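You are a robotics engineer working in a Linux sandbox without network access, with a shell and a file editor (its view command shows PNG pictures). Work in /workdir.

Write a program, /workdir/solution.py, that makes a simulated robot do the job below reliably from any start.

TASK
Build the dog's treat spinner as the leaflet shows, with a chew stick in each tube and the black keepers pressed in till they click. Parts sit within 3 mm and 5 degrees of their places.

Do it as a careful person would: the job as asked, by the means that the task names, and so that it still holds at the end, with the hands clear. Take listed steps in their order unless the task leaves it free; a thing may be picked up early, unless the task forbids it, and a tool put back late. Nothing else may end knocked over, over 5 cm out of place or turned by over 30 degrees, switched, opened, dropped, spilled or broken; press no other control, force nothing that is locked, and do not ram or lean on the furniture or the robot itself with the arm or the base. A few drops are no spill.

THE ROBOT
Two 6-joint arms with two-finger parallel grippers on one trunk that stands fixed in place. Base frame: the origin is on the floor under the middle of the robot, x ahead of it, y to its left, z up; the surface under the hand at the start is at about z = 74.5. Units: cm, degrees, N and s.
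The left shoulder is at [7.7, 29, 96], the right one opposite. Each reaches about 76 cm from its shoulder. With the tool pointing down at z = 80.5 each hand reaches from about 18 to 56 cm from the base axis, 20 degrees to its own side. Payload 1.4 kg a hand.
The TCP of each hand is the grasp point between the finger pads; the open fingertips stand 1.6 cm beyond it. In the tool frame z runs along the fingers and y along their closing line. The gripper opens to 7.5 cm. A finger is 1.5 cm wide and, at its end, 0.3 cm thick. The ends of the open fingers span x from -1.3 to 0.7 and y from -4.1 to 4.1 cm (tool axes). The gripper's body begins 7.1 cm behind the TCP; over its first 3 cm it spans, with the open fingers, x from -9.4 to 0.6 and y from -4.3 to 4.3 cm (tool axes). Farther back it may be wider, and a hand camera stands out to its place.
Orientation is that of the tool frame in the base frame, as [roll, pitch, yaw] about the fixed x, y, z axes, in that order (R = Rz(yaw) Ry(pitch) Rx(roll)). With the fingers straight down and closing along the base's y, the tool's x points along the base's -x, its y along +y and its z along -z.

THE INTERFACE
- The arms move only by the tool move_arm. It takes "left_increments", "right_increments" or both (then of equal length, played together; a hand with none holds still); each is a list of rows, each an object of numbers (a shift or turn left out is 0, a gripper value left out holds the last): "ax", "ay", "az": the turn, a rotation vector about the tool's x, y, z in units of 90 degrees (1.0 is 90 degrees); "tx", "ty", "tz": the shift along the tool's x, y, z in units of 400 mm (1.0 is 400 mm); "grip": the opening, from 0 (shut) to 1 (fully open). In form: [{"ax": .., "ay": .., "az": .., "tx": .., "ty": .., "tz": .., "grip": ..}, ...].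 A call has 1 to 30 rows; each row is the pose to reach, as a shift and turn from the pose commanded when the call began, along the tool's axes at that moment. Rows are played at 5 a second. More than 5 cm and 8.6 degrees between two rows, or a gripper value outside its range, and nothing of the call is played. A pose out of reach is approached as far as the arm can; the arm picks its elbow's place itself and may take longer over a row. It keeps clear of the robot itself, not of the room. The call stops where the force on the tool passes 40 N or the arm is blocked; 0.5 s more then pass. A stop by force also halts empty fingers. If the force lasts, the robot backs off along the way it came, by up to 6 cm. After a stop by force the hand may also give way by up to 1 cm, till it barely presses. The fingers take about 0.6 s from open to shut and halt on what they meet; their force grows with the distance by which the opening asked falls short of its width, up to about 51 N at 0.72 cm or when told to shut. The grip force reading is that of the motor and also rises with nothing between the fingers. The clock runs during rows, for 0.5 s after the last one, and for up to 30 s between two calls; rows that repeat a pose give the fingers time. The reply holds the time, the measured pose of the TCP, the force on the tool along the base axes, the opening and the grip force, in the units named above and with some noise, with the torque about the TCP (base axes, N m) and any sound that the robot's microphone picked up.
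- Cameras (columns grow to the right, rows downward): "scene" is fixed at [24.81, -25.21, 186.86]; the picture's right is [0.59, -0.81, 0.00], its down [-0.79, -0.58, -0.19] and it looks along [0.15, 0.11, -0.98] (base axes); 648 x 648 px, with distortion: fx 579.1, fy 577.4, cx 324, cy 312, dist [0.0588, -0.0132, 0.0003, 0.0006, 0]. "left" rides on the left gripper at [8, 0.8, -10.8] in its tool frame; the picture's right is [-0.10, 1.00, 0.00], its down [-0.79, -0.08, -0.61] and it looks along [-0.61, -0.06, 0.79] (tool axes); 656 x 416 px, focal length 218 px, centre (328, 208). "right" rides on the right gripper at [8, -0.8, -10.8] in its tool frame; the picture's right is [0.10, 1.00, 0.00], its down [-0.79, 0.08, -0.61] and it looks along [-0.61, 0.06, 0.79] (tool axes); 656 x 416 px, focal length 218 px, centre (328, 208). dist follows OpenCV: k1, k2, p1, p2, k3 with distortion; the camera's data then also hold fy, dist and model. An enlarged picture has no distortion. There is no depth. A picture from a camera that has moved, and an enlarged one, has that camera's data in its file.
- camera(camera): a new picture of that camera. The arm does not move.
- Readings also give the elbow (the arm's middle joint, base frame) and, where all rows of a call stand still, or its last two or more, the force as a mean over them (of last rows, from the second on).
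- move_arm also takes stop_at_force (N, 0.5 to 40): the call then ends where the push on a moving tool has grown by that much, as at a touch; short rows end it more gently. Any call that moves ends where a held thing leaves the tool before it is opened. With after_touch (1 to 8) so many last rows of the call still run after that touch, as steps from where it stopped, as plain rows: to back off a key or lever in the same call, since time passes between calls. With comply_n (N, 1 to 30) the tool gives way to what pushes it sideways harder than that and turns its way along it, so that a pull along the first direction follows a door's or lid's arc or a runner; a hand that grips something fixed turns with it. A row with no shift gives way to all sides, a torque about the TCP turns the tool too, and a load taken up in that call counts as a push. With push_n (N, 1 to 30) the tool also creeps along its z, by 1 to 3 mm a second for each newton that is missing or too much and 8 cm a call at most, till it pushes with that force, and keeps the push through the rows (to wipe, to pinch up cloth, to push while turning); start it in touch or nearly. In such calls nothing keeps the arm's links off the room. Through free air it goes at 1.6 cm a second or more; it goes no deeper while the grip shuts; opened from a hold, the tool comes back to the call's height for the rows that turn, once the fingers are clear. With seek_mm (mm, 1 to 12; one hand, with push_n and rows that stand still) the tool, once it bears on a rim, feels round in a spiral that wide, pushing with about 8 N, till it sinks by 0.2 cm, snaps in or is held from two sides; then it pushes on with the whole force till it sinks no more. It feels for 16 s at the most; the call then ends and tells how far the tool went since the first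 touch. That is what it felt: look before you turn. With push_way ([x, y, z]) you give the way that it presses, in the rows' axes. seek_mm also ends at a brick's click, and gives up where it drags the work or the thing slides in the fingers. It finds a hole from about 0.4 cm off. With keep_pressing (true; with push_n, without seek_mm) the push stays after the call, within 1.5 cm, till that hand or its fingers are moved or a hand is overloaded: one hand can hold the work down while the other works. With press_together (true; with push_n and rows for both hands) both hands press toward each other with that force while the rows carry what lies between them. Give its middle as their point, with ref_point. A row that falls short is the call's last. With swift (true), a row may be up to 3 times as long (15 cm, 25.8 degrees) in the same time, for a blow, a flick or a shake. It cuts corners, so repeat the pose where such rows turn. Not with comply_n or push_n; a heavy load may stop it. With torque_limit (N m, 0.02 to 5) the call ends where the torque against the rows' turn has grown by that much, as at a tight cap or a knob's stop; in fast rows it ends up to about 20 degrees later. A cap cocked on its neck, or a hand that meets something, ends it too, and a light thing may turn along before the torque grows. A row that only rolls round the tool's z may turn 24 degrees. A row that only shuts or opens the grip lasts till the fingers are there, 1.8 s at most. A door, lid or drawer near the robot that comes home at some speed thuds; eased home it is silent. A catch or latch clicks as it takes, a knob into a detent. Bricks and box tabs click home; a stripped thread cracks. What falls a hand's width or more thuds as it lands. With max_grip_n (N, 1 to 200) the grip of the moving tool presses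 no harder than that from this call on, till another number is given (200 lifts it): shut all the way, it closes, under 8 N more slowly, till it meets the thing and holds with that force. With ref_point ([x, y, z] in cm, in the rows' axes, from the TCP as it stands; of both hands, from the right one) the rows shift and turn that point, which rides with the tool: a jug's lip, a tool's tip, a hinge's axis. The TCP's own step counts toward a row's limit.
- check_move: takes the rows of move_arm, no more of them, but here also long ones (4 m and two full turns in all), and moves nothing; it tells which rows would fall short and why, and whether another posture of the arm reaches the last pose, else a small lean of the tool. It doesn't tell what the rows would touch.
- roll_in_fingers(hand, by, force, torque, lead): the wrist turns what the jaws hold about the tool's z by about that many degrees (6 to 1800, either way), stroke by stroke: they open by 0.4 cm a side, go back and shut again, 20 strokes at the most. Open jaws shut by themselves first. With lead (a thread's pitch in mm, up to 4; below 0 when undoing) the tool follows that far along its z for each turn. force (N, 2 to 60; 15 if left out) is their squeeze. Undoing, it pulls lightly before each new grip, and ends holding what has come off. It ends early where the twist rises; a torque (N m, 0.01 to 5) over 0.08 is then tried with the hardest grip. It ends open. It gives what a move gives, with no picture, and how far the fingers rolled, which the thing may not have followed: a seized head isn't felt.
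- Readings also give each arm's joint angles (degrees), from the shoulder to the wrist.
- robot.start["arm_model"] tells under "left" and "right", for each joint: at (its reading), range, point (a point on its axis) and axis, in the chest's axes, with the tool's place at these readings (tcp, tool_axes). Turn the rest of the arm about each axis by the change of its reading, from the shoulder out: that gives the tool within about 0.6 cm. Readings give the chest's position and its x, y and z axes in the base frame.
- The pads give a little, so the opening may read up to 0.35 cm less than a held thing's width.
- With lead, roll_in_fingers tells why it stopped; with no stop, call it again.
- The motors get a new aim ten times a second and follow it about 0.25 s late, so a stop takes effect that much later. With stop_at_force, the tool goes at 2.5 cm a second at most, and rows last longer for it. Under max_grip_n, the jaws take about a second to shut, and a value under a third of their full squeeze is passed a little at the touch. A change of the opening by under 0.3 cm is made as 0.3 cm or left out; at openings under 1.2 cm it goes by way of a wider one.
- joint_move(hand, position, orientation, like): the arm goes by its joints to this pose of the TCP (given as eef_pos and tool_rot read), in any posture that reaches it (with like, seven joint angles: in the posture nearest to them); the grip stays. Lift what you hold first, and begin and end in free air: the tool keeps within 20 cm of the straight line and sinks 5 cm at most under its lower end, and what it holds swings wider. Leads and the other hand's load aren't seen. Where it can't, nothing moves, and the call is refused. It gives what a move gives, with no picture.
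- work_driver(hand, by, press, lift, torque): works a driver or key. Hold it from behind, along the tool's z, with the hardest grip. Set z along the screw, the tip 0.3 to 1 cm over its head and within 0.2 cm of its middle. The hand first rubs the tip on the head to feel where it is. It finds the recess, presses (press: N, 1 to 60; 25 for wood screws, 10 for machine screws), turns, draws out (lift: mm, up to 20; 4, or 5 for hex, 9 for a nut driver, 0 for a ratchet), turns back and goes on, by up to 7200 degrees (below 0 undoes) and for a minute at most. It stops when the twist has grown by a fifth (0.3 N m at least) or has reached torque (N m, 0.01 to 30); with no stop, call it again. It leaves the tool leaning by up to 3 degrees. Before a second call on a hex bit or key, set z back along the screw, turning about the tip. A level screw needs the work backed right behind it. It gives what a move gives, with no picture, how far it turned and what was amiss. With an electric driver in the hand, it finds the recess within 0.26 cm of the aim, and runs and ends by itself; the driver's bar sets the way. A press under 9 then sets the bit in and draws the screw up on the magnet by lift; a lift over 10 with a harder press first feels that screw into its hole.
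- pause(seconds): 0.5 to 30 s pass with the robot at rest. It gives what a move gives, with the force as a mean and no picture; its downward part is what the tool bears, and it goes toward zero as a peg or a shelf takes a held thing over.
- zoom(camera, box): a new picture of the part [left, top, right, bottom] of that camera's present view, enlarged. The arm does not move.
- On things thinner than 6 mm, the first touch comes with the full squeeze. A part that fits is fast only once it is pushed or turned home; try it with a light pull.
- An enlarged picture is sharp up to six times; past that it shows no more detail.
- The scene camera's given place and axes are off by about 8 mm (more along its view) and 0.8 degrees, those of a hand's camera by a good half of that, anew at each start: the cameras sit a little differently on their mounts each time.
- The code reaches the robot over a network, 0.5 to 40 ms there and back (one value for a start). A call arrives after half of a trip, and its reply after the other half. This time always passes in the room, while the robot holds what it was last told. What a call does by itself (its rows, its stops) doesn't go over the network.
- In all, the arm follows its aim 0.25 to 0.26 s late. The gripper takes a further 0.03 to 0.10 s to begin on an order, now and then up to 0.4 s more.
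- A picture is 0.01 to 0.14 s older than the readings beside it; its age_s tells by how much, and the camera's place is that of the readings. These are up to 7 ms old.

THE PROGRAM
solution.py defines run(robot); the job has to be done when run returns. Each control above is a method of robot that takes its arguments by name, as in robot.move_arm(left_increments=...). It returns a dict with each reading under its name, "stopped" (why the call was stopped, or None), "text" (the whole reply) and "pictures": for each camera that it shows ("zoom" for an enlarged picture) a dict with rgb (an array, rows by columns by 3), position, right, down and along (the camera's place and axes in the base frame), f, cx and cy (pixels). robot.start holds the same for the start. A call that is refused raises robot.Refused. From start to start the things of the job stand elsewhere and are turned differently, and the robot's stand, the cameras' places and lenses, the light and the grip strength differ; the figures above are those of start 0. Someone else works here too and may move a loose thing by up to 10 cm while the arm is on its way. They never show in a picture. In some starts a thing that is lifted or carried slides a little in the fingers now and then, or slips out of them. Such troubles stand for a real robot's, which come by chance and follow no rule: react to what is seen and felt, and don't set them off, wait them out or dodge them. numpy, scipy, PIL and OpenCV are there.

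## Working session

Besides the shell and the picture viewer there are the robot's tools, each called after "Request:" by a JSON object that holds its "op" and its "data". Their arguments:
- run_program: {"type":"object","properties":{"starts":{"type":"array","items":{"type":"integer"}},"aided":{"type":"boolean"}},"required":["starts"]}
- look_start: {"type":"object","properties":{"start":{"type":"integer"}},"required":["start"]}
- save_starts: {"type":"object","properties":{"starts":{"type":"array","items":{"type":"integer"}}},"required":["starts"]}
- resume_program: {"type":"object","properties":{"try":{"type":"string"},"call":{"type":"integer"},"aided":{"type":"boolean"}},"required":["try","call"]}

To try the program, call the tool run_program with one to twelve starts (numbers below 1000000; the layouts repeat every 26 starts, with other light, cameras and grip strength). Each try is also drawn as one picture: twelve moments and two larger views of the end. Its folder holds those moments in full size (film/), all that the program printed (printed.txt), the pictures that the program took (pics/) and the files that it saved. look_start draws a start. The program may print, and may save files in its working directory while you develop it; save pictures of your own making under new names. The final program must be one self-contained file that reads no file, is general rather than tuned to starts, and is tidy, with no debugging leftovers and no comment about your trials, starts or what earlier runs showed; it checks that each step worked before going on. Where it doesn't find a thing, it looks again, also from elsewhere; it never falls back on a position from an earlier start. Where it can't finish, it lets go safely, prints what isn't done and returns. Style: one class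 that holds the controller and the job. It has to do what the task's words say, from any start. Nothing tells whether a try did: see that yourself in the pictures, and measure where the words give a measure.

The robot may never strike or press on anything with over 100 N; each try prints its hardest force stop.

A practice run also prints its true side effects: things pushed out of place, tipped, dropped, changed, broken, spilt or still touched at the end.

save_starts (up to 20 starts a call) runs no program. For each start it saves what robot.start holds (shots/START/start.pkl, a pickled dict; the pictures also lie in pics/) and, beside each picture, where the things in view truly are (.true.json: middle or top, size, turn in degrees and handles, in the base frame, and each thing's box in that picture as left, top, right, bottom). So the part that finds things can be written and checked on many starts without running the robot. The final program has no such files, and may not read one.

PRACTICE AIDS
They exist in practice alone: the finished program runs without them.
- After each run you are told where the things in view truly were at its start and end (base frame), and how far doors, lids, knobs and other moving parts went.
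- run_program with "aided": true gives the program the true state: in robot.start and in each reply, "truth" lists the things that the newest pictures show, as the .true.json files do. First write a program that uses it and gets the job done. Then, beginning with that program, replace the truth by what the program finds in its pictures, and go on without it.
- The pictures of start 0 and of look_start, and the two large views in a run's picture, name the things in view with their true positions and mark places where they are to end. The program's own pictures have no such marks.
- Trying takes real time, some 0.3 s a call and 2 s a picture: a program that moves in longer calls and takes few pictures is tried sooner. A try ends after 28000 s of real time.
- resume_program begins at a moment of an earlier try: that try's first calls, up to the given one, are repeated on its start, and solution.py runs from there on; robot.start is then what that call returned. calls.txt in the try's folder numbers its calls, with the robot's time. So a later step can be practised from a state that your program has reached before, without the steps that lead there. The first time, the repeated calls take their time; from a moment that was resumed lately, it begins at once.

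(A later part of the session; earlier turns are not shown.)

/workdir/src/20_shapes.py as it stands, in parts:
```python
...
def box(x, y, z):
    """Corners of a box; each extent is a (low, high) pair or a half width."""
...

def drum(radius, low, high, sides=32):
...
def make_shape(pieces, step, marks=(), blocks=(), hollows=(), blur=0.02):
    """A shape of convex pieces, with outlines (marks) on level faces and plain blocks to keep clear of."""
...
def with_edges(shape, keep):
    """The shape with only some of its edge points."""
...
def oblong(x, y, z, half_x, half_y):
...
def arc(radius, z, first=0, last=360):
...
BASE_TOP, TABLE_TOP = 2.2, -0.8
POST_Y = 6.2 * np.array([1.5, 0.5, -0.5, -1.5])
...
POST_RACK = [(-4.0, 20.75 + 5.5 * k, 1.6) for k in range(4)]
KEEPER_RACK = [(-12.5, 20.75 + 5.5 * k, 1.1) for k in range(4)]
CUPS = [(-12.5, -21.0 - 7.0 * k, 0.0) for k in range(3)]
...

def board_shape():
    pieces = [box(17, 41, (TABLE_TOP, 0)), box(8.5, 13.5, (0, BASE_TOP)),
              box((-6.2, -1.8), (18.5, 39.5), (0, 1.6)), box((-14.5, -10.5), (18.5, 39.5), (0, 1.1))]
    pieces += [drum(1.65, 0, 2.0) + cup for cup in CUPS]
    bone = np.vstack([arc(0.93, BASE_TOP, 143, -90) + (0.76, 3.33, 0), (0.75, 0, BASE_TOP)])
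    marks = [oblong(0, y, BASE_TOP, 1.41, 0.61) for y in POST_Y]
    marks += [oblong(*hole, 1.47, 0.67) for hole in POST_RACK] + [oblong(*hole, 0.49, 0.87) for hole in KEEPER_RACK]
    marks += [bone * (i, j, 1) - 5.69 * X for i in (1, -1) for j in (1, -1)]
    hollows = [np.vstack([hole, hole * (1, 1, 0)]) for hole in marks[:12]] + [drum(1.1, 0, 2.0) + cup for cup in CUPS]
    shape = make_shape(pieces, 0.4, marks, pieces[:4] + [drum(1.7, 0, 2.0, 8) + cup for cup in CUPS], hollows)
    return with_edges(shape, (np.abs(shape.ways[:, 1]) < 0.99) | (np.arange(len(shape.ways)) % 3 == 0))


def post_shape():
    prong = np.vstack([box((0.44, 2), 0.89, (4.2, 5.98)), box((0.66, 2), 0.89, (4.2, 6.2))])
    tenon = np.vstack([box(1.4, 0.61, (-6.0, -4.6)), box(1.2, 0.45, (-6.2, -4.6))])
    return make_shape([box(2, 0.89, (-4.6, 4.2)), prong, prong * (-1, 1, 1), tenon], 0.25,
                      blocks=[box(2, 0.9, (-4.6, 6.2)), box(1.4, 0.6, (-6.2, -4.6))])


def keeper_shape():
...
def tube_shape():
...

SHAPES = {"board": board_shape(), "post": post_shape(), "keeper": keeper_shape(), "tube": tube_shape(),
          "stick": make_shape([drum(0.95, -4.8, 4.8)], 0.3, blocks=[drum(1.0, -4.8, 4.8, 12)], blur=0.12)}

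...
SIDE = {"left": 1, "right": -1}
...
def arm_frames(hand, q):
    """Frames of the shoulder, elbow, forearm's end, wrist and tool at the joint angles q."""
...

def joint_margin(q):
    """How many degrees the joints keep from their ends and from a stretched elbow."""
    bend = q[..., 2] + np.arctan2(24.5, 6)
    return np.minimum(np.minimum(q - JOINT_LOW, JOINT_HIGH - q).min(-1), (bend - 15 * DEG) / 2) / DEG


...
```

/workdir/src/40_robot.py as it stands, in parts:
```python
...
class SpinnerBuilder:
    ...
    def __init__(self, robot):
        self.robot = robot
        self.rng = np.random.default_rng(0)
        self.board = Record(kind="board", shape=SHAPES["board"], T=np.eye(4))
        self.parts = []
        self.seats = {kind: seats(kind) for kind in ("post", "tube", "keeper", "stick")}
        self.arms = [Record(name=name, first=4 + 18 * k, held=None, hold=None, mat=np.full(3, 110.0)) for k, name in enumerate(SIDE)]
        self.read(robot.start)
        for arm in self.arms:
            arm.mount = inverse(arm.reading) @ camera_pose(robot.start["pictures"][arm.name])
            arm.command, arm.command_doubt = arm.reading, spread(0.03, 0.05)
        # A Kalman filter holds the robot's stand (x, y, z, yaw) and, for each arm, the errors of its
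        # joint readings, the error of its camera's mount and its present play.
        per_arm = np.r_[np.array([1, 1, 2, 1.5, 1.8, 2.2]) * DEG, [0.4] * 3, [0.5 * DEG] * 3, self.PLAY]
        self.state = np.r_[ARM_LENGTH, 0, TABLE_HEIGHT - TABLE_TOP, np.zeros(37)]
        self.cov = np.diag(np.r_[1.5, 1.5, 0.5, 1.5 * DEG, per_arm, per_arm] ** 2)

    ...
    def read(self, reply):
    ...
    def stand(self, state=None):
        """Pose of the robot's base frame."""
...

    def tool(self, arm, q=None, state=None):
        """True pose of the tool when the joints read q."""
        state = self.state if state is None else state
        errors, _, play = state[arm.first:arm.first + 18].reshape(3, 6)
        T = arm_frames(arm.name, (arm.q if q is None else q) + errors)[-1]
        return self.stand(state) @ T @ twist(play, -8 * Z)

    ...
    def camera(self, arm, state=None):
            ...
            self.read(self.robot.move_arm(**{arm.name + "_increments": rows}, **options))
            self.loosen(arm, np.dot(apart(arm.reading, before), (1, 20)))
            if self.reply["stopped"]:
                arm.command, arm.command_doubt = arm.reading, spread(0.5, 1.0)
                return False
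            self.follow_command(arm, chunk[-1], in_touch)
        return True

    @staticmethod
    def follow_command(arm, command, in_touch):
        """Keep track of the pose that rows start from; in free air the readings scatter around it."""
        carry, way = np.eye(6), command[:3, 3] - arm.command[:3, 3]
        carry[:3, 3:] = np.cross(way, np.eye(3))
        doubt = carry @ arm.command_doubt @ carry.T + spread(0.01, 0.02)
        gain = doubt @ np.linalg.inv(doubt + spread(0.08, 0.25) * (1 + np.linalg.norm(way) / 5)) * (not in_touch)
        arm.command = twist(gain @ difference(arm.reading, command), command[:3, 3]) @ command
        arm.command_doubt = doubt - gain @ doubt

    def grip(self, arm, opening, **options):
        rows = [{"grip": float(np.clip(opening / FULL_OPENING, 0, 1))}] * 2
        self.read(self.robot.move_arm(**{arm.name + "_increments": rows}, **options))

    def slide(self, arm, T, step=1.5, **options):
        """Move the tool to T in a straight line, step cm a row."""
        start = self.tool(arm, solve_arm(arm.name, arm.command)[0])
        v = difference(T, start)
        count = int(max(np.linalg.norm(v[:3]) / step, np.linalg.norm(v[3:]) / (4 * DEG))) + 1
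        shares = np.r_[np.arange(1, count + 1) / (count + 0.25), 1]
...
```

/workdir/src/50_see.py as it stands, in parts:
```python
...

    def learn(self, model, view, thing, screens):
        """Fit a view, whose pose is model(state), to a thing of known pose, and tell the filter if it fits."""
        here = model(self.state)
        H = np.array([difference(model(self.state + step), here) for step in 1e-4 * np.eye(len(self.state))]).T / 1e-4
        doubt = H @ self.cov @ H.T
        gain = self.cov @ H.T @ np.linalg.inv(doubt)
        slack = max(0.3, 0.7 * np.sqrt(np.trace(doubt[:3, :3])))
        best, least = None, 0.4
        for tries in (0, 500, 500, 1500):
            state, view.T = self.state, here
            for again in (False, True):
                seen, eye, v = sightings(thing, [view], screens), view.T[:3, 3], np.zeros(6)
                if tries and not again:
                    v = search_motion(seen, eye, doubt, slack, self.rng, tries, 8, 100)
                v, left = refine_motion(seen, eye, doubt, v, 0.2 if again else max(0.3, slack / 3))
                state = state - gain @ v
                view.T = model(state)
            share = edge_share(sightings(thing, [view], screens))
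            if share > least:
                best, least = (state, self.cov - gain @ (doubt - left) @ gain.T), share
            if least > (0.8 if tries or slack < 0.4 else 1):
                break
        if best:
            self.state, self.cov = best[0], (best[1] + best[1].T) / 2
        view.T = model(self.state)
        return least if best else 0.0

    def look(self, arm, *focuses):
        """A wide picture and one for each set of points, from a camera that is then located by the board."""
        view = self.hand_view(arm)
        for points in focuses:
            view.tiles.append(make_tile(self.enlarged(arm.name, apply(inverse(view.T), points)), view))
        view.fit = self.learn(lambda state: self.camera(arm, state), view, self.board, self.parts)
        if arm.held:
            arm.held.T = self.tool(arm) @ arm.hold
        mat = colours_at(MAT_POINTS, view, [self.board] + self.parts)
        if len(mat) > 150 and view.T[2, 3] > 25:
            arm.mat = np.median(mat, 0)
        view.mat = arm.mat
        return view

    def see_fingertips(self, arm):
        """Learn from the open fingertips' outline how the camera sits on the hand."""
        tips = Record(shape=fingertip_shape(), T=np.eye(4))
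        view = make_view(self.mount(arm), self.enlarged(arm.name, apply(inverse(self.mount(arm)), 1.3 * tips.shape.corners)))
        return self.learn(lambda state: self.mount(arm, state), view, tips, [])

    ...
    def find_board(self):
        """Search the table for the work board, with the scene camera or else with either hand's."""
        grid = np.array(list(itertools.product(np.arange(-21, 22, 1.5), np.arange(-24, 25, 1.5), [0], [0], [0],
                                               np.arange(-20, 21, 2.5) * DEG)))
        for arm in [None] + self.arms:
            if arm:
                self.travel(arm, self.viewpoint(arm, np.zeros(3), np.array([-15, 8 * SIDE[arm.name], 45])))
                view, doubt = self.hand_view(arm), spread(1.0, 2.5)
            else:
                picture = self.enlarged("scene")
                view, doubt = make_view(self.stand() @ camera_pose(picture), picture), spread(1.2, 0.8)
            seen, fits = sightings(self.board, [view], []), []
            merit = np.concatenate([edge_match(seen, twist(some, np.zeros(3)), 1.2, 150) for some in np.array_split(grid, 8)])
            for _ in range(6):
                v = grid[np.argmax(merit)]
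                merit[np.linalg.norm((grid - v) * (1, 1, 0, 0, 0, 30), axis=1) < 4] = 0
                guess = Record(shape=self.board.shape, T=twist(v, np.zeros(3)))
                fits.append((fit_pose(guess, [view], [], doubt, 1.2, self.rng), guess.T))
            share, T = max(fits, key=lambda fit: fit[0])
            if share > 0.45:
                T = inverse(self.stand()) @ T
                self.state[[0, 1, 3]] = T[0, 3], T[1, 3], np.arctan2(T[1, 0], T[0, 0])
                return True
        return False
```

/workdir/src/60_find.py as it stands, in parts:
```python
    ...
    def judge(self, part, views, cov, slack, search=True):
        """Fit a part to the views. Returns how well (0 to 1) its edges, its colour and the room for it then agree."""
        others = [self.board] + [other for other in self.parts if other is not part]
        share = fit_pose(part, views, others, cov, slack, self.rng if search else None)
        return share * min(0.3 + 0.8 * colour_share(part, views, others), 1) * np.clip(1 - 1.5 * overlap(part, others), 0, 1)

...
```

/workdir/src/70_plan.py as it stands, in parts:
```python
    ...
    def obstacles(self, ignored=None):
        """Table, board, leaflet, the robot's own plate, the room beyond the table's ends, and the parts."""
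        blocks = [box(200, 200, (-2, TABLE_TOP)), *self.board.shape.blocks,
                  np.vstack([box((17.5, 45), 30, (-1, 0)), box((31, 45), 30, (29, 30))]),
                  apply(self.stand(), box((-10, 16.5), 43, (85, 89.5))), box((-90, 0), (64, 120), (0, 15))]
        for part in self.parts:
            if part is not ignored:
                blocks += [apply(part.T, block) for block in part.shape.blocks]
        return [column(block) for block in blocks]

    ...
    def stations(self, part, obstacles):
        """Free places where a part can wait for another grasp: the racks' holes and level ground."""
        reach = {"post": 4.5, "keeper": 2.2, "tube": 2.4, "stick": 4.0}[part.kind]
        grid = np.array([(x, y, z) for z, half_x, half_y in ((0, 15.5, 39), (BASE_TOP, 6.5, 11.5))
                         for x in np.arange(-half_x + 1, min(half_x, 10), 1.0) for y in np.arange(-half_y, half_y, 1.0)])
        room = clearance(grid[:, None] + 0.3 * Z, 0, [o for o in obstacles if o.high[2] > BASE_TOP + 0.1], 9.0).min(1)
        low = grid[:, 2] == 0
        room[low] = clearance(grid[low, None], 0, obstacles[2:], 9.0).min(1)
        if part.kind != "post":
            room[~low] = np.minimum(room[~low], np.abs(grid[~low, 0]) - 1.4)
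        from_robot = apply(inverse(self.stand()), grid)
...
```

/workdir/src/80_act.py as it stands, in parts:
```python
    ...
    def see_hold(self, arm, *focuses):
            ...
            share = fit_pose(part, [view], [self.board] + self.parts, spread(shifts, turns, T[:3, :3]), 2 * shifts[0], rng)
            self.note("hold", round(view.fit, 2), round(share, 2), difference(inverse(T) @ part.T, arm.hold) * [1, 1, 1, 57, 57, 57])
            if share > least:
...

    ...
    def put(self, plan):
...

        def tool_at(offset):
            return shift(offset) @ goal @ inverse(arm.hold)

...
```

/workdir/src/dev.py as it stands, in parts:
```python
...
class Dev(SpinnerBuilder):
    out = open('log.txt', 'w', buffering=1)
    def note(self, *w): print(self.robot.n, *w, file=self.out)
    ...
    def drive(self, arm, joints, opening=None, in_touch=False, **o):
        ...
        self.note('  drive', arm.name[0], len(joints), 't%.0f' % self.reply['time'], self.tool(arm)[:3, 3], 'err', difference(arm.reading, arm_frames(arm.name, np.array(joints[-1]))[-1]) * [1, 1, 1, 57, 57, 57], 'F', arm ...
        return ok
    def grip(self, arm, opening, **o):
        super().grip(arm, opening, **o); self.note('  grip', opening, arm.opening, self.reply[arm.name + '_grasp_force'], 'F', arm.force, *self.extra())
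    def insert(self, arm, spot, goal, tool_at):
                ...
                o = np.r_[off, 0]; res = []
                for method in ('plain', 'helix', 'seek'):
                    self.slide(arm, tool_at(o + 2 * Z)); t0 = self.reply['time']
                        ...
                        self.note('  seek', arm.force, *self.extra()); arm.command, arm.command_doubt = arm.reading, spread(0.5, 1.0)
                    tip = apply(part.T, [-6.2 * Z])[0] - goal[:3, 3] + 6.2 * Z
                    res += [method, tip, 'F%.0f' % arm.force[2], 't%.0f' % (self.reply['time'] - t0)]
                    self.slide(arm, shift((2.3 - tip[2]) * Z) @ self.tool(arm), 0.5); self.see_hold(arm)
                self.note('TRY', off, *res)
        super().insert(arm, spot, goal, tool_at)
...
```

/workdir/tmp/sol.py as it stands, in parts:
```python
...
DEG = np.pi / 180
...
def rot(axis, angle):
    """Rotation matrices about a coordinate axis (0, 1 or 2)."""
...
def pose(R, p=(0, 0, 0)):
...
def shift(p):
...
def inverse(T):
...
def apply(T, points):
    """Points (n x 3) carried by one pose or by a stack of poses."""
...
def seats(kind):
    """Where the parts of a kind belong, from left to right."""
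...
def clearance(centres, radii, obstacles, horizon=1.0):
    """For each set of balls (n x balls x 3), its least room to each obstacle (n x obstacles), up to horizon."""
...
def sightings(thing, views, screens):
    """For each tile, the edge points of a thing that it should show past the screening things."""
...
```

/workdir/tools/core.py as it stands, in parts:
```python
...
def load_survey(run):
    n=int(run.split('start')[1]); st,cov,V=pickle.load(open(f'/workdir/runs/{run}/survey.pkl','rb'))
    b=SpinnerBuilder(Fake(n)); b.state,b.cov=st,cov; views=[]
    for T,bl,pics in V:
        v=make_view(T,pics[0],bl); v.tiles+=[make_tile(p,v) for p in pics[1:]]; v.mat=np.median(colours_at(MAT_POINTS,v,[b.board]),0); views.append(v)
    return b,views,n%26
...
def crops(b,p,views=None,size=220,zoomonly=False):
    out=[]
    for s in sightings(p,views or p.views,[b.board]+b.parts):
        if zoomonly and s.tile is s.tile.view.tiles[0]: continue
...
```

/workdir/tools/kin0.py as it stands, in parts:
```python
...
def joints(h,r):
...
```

```bash
cd /workdir; python3 - <<'E'
s=open('/workdir/src/20_shapes.py').read()
a=s.index("def board_shape"); b=s.index("def post_shape")
s=s[:a]+'''def plank_shape(pieces, holes, marks=(), blocks=None, hollows=()):
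    """A shape with holes that reach down to the mat. Its long edges get fewer points than its short ones."""
    hollows = [*hollows, *(np.vstack([hole, hole * (1, 1, 0)]) for hole in holes)]
    shape = make_shape(pieces, 0.4, [*holes, *marks], blocks or pieces, hollows)
    return with_edges(shape, (np.abs(shape.ways[:, 1]) < 0.99) | (np.arange(len(shape.ways)) % 5 < 2))


def board_shape():
    boxes = [box(17, 41, (TABLE_TOP, 0)), box((-6.2, -1.8), (18.5, 39.5), (0, 1.6)),
             box((-14.5, -10.5), (18.5, 39.5), (0, 1.1))]
    holes = [oblong(*hole, 1.47, 0.67) for hole in POST_RACK] + [oblong(*hole, 0.49, 0.87) for hole in KEEPER_RACK]
    return plank_shape(boxes + [drum(1.65, 0, 2.0) + cup for cup in CUPS], holes, (),
                       boxes + [drum(1.7, 0, 2.0, 8) + cup for cup in CUPS], [drum(1.1, 0, 2.0) + cup for cup in CUPS])


def base_shape():
    bone = np.vstack([arc(0.93, BASE_TOP, 143, -90) + (0.76, 3.33, 0), (0.75, 0, BASE_TOP)])
    return plank_shape([box(8.5, 13.5, (0, BASE_TOP))], [oblong(0, y, BASE_TOP, 1.41, 0.61) for y in POST_Y],
                       [bone * (i, j, 1) - 5.69 * X for i in (1, -1) for j in (1, -1)])


'''+s[b:]
s=s.replace('''SHAPES = {"board": board_shape(), "post": post_shape(), "keeper": keeper_shape(), "tube": tube_shape(),
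          "stick"''','''SHAPES = {"board": board_shape(), "base": base_shape(), "post": post_shape(), "keeper": keeper_shape(),
          "tube": tube_shape(), "stick"''')
s=s.replace('''def joint_margin(''','''def joint_torques(hand, q, point, force):
    """The joints' torques (N cm) with which the tool exerts a force at a point, both in the robot's base frame."""
    frames = arm_frames(hand, q)
    axes = np.array([Z] + [T[:3, 1] for T in frames[:3]] + [frames[3][:3, 0], frames[3][:3, 2]])
    origins = np.array([(6, 30 * SIDE[hand], 96)] + [T[:3, 3] for T in frames[:4] + frames[3:4]])
    return np.cross(axes, point - origins) @ force


def joint_margin(''')
open('/workdir/src/20_shapes.py','w').write(s)

s=open('/workdir/src/40_robot.py').read()
s=s.replace('''        self.parts = []
''','''        self.base = Record(kind="base", shape=SHAPES["base"], T=np.eye(4))
        self.parts = []
''').replace("first=4 + 18 * k","first=7 + 18 * k").replace("np.zeros(37)","np.zeros(40)").replace("np.r_[1.5, 1.5, 0.5, 1.5 * DEG, per_arm","np.r_[1.5, 1.5, 0.5, 1.5 * DEG, 0.1, 0.1, 0.3 * DEG, per_arm")
s=s.replace('''        # A Kalman filter holds the robot's stand (x, y, z, yaw) and, for each arm, the errors of its
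        # joint readings, the error of its camera's mount and its present play.''','''        # A Kalman filter holds where the board lies (x, y, z, yaw), where the base lies on it (x, y, yaw) and,
        # for each arm, the errors of its joint readings, the error of its camera's mount and its present play.''')
s=s.replace('''    def tool(self''','''    @staticmethod
    def base_pose(state):
        return pose(rot(2, state[6]), (state[4], state[5], 0))

    def unsettle(self, shifts):
        """Allow for the base, and a little for the board, having been pushed by about that many cm."""
        self.cov[:7, :7] += np.diag((shifts * np.array([0.2, 0.2, 0, 0.3 * DEG, 1, 1, 4 * DEG])) ** 2)

    def things(self, ignored=None):
        return [thing for thing in [self.board, self.base] + self.parts if thing is not ignored]

    def tool(self''')
open('/workdir/src/40_robot.py','w').write(s)

s=open('/workdir/src/50_see.py').read()
a=s.index("        view.fit = self.learn("); b=s.index("        mat = colours_at")
s=s[:a]+'''        view.fit = self.learn(lambda state: self.camera(arm, state), view, self.board, self.things()), self.see_base(arm, view)
        if arm.held:
            arm.held.T = self.tool(arm) @ arm.hold
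'''+s[b:]
s=s.replace("[self.board] + self.parts","self.things()")
s=s.replace('''    def see_fingertips''','''    def see_base(self, arm, view):
        """Follow the base, which lies loose on the board, with all that is built on it."""
        share, cov = 0.0, self.cov.copy()
        for shifts in (0, 1.0):
            if not share and sum(len(s.points) for s in sightings(self.base, [view], self.things())) > 60:
                self.unsettle(shifts)
                share = self.learn(lambda state: self.base.T @ inverse(self.base_pose(state)) @ self.camera(arm, state),
                                   view, self.base, self.things(), 0.65)
        if not share:
            self.cov = cov
        view.T, moved = self.camera(arm), self.base_pose(self.state) @ inverse(self.base.T)
        for thing in [self.base, *itertools.chain(*self.seats.values()), *(part for part in self.parts if part.seat)]:
            thing.T = moved @ thing.T
        return share

    def see_fingertips''')
s=s.replace("def learn(self, model, view, thing, screens):","def learn(self, model, view, thing, screens, least=0.5):").replace("best, least = None, 0.4","best = None")
s=s.replace("sightings(self.board, [view], [])","sightings(self.board, [view], []) + sightings(self.base, [view], [])")
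open('/workdir/src/50_see.py','w').write(s)

s=open('/workdir/src/60_find.py').read()
s=s.replace("[self.board] + [other for other in self.parts if other is not part]","self.things(part)").replace("[self.board] + self.parts","self.things()")
open('/workdir/src/60_find.py','w').write(s)

s=open('/workdir/src/70_plan.py').read()
s=s.replace('''        blocks = [box(200, 200, (-2, TABLE_TOP)), *self.board.shape.blocks,
                  np.vstack([box((17.5, 45), 30, (-1, 0)), box((31, 45), 30, (29, 30))]),
                  apply(self.stand(), box((-10, 16.5), 43, (85, 89.5))), box((-90, 0), (64, 120), (0, 15))]
        for part in self.parts:
            if part is not ignored:
                blocks += [apply(part.T, block) for block in part.shape.blocks]
''','''        blocks = [box(200, 200, (-2, TABLE_TOP))]
        blocks += [apply(thing.T, block) for thing in self.things(ignored) for block in thing.shape.blocks]
        blocks += [np.vstack([box((17.5, 45), 30, (-1, 0)), box((31, 45), 30, (29, 30))]),
                   apply(self.stand(), box((-10, 16.5), 43, (85, 89.5))), box((-90, 0), (64, 120), (0, 15))]
''').replace('"""Table, board, leaflet, the robot\'s own plate, the room beyond the table\'s ends, and the parts."""','"""The table, the things on it, the leaflet, the robot\'s own plate and the room beyond the table\'s end."""')
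s=s.replace('''        room = clearance(grid[:, None] + 0.3 * Z''','''        low, beside_holes = grid[:, 2] == 0, np.abs(grid[:, 0]) - 1.4
        grid[~low] = apply(self.base.T, grid[~low])
        room = clearance(grid[:, None] + 0.3 * Z''').replace("        low = grid[:, 2] == 0\n","").replace("np.abs(grid[~low, 0]) - 1.4","beside_holes[~low]")
open('/workdir/src/70_plan.py','w').write(s)

s=open('/workdir/src/80_act.py').read()
s=s.replace("[self.board] + self.parts","self.things()").replace("round(view.fit, 2)","np.array(view.fit)")
s=s.replace('''        def tool_at(offset):
            return shift(offset) @ goal @ inverse(arm.hold)''','''        turn = inverse(spot.T) @ goal

        def tool_at(offset):
            return shift(offset) @ spot.T @ turn @ inverse(arm.hold)''')
open('/workdir/src/80_act.py','w').write(s)
s=open('/workdir/src/dev.py').read()
s=s.replace("('plain', 'helix', 'seek')","('plain', 'helix')")
s=s.replace("        return ok\n","        if in_touch: self.data.append((arm.name, np.array(joints[-1]), arm.q.copy(), arm.force, self.reply[arm.name + '_torque'])); pickle.dump(self.data, open('data.pkl', 'wb'))\n        return ok\n").replace("    out = open(","    data = []; out = open(")
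s=s.replace("- goal[:3, 3] + 6.2","- spot.T[:3, 3] + 6.2").replace("self.note('TRY', off, *res)","self.note('TRY', off, *res, self.state[4:7])")
open('/workdir/src/dev.py','w').write(s)
E
sed -i 's/\[b.board\]+b.parts/b.things()/; s/colours_at(MAT_POINTS,v,\[b.board\])/colours_at(MAT_POINTS,v,b.things())/; s/b.state,b.cov=st,cov;/b.state=st if len(st)==43 else np.insert(st,4,[0,0,0]);/' tools/core.py
python3 tmp/t1.py | cut -c1-70 | tail -26 | awk '{print $1,$2,$(NF-7),$(NF-6)}' | paste - - - - -; python3 tools/build.py dev
```

```text
0 True [0.61 0.32	1 True [0.66 0.43	2 True [0.8 0.24	3 True [0.7 0.36	4 True [0.65 0.66
5 True [0.86 0.42	6 True 0.16 0.19	7 True [0.81 0.32	8 True [0.83 0.48	9 True [0.91 0.49
10 True [0.71 0.36	11 True 0.19 0.11	12 True [0.67 0.13	13 True [0.69 0.16	14 True [0.82 0.46
15 True [0.58 0.13	16 True [0.71 0.14	17 True [0.7 0.22	18 True [0.74 0.13	19 True [0.61 0.36
20 True [0.68 0.39	21 True [0.85 0.45	22 True [0.92 0.92	23 True [0.72 0.42	24 True [0.83 0.84
25 True [0.66 0.21				
1456 lines
```

Request:
{"op": "run_program", "data": {"starts": [0,18], "aided": true}}

```text
start 0: the program ran to its end; ended at 362 s after 270 calls; force stops 0; side effects: none; picture: runs/012_start0/film.png
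truly, at the start (base frame, cm): forked post middle [54.1, 8.8, 81.5], turned 98.0 degrees; forked post middle [34.3, 20.0, 76.7], turned 0.0 degrees; forked post middle [51.4, 21.4, 76.2], turned 82.0 degrees; forked post middle [53.7, 32.4, 76.2], turned -122.0 degrees; treat tube middle [44.7, -54.8, 76.4], turned -13.0 degrees; chew stick middle [38.2, -28.5, 80.1], turned -90.0 degrees; treat tube middle [53.7, -30.2, 80.0], turned -141.0 degrees; chew stick middle [38.2, -35.5, 80.1], turned -90.0 degrees; treat tube middle [52.7, -38.9, 80.0], turned 133.0 degrees; chew stick middle [38.2, -42.5, 80.1], turned -90.0 degrees; axle keeper middle [32.9, 34.9, 75.7], turned 100.0 degrees; axle keeper middle [35.6, 5.3, 76.2], turned 93.0 degrees; axle keeper middle [57.5, 12.2, 76.2], turned -69.0 degrees; axle keeper middle [38.2, 13.2, 76.6], turned -90.0 degrees; spinner base middle [50.7, -7.5, 76.4], turned -90.0 degrees; spinner work board middle [50.7, -7.5, 75.9], turned -90.0 degrees
truly, at the end (base frame, cm): forked post middle [50.3, -14.2, 82.1], turned 89.0 degrees; forked post middle [34.2, 20.0, 76.7], turned 0.0 degrees; forked post middle [42.6, -5.1, 78.4], turned 175.0 degrees; forked post middle [51.1, 27.0, 76.2], turned 179.0 degrees; treat tube middle [44.7, -54.8, 76.4], turned -13.0 degrees; chew stick middle [38.2, -28.5, 80.1], turned -90.0 degrees; treat tube middle [53.7, -30.2, 80.0], turned -141.0 degrees; chew stick middle [38.2, -35.5, 80.1], turned -90.0 degrees; treat tube middle [52.7, -38.9, 80.0], turned 133.0 degrees; chew stick middle [38.2, -42.5, 80.1], turned -90.0 degrees; axle keeper middle [32.9, 35.0, 75.6], turned 101.0 degrees; axle keeper middle [35.6, 5.3, 76.2], turned 94.0 degrees; axle keeper middle [57.5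, 12.2, 76.2], turned -70.0 degrees; axle keeper middle [38.2, 13.2, 76.6], turned -90.0 degrees; spinner base middle [50.4, -4.9, 76.4], turned -91.0 degrees; spinner work board middle [50.7, -7.5, 75.9], turned -90.0 degrees

start 18: the program ran to its end; ended at 199 s after 141 calls; force stops 1, the hardest at 40 N; side effects: none; picture: runs/012_start18/film.png
truly, at the start (base frame, cm): forked post middle [50.4, 33.0, 81.5], turned 167.0 degrees; forked post middle [52.9, 24.6, 76.2], turned -68.0 degrees; forked post middle [54.8, 15.3, 76.2], turned 12.0 degrees; forked post middle [38.2, 12.5, 77.4], turned -35.0 degrees; treat tube middle [35.3, -50.9, 76.4], turned 176.0 degrees; chew stick middle [38.2, -23.5, 80.1], turned -90.0 degrees; treat tube middle [34.1, -9.3, 80.0], turned 118.0 degrees; chew stick middle [38.2, -30.5, 80.1], turned -90.0 degrees; treat tube middle [54.1, -28.6, 80.0], turned 132.0 degrees; chew stick middle [38.2, -37.5, 80.1], turned -90.0 degrees; axle keeper middle [43.1, 33.9, 76.2], turned -23.0 degrees; axle keeper middle [32.6, 19.0, 75.8], turned -178.0 degrees; axle keeper middle [38.2, 23.7, 76.6], turned -90.0 degrees; axle keeper middle [36.7, 13.9, 76.2], turned -79.0 degrees; spinner work board middle [50.7, -2.5, 75.9], turned -90.0 degrees; spinner base middle [50.7, -2.5, 76.4], turned -90.0 degrees
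truly, at the end (base frame, cm): forked post middle [50.7, -5.6, 78.4], turned 66.0 degrees; forked post middle [52.9, 24.6, 76.2], turned -68.0 degrees; forked post middle [54.8, 15.3, 76.2], turned 12.0 degrees; forked post middle [38.2, 12.5, 77.3], turned -35.0 degrees; treat tube middle [35.3, -50.9, 76.4], turned 176.0 degrees; chew stick middle [38.2, -23.5, 80.1], turned -90.0 degrees; treat tube middle [34.1, -9.3, 80.0], turned 118.0 degrees; chew stick middle [38.2, -30.5, 80.1], turned -90.0 degrees; treat tube middle [54.1, -28.6, 80.0], turned 132.0 degrees; chew stick middle [38.2, -37.5, 80.1], turned -90.0 degrees; axle keeper middle [43.1, 33.9, 76.2], turned -23.0 degrees; axle keeper middle [32.6, 19.0, 75.7], turned -178.0 degrees; axle keeper middle [38.2, 23.7, 76.6], turned -90.0 degrees; axle keeper middle [36.6, 13.9, 76.2], turned -18.0 degrees; spinner work board middle [50.7, -2.5, 75.9], turned -90.0 degrees; spinner base middle [50.7, -2.5, 76.4], turned -90.0 degrees
```

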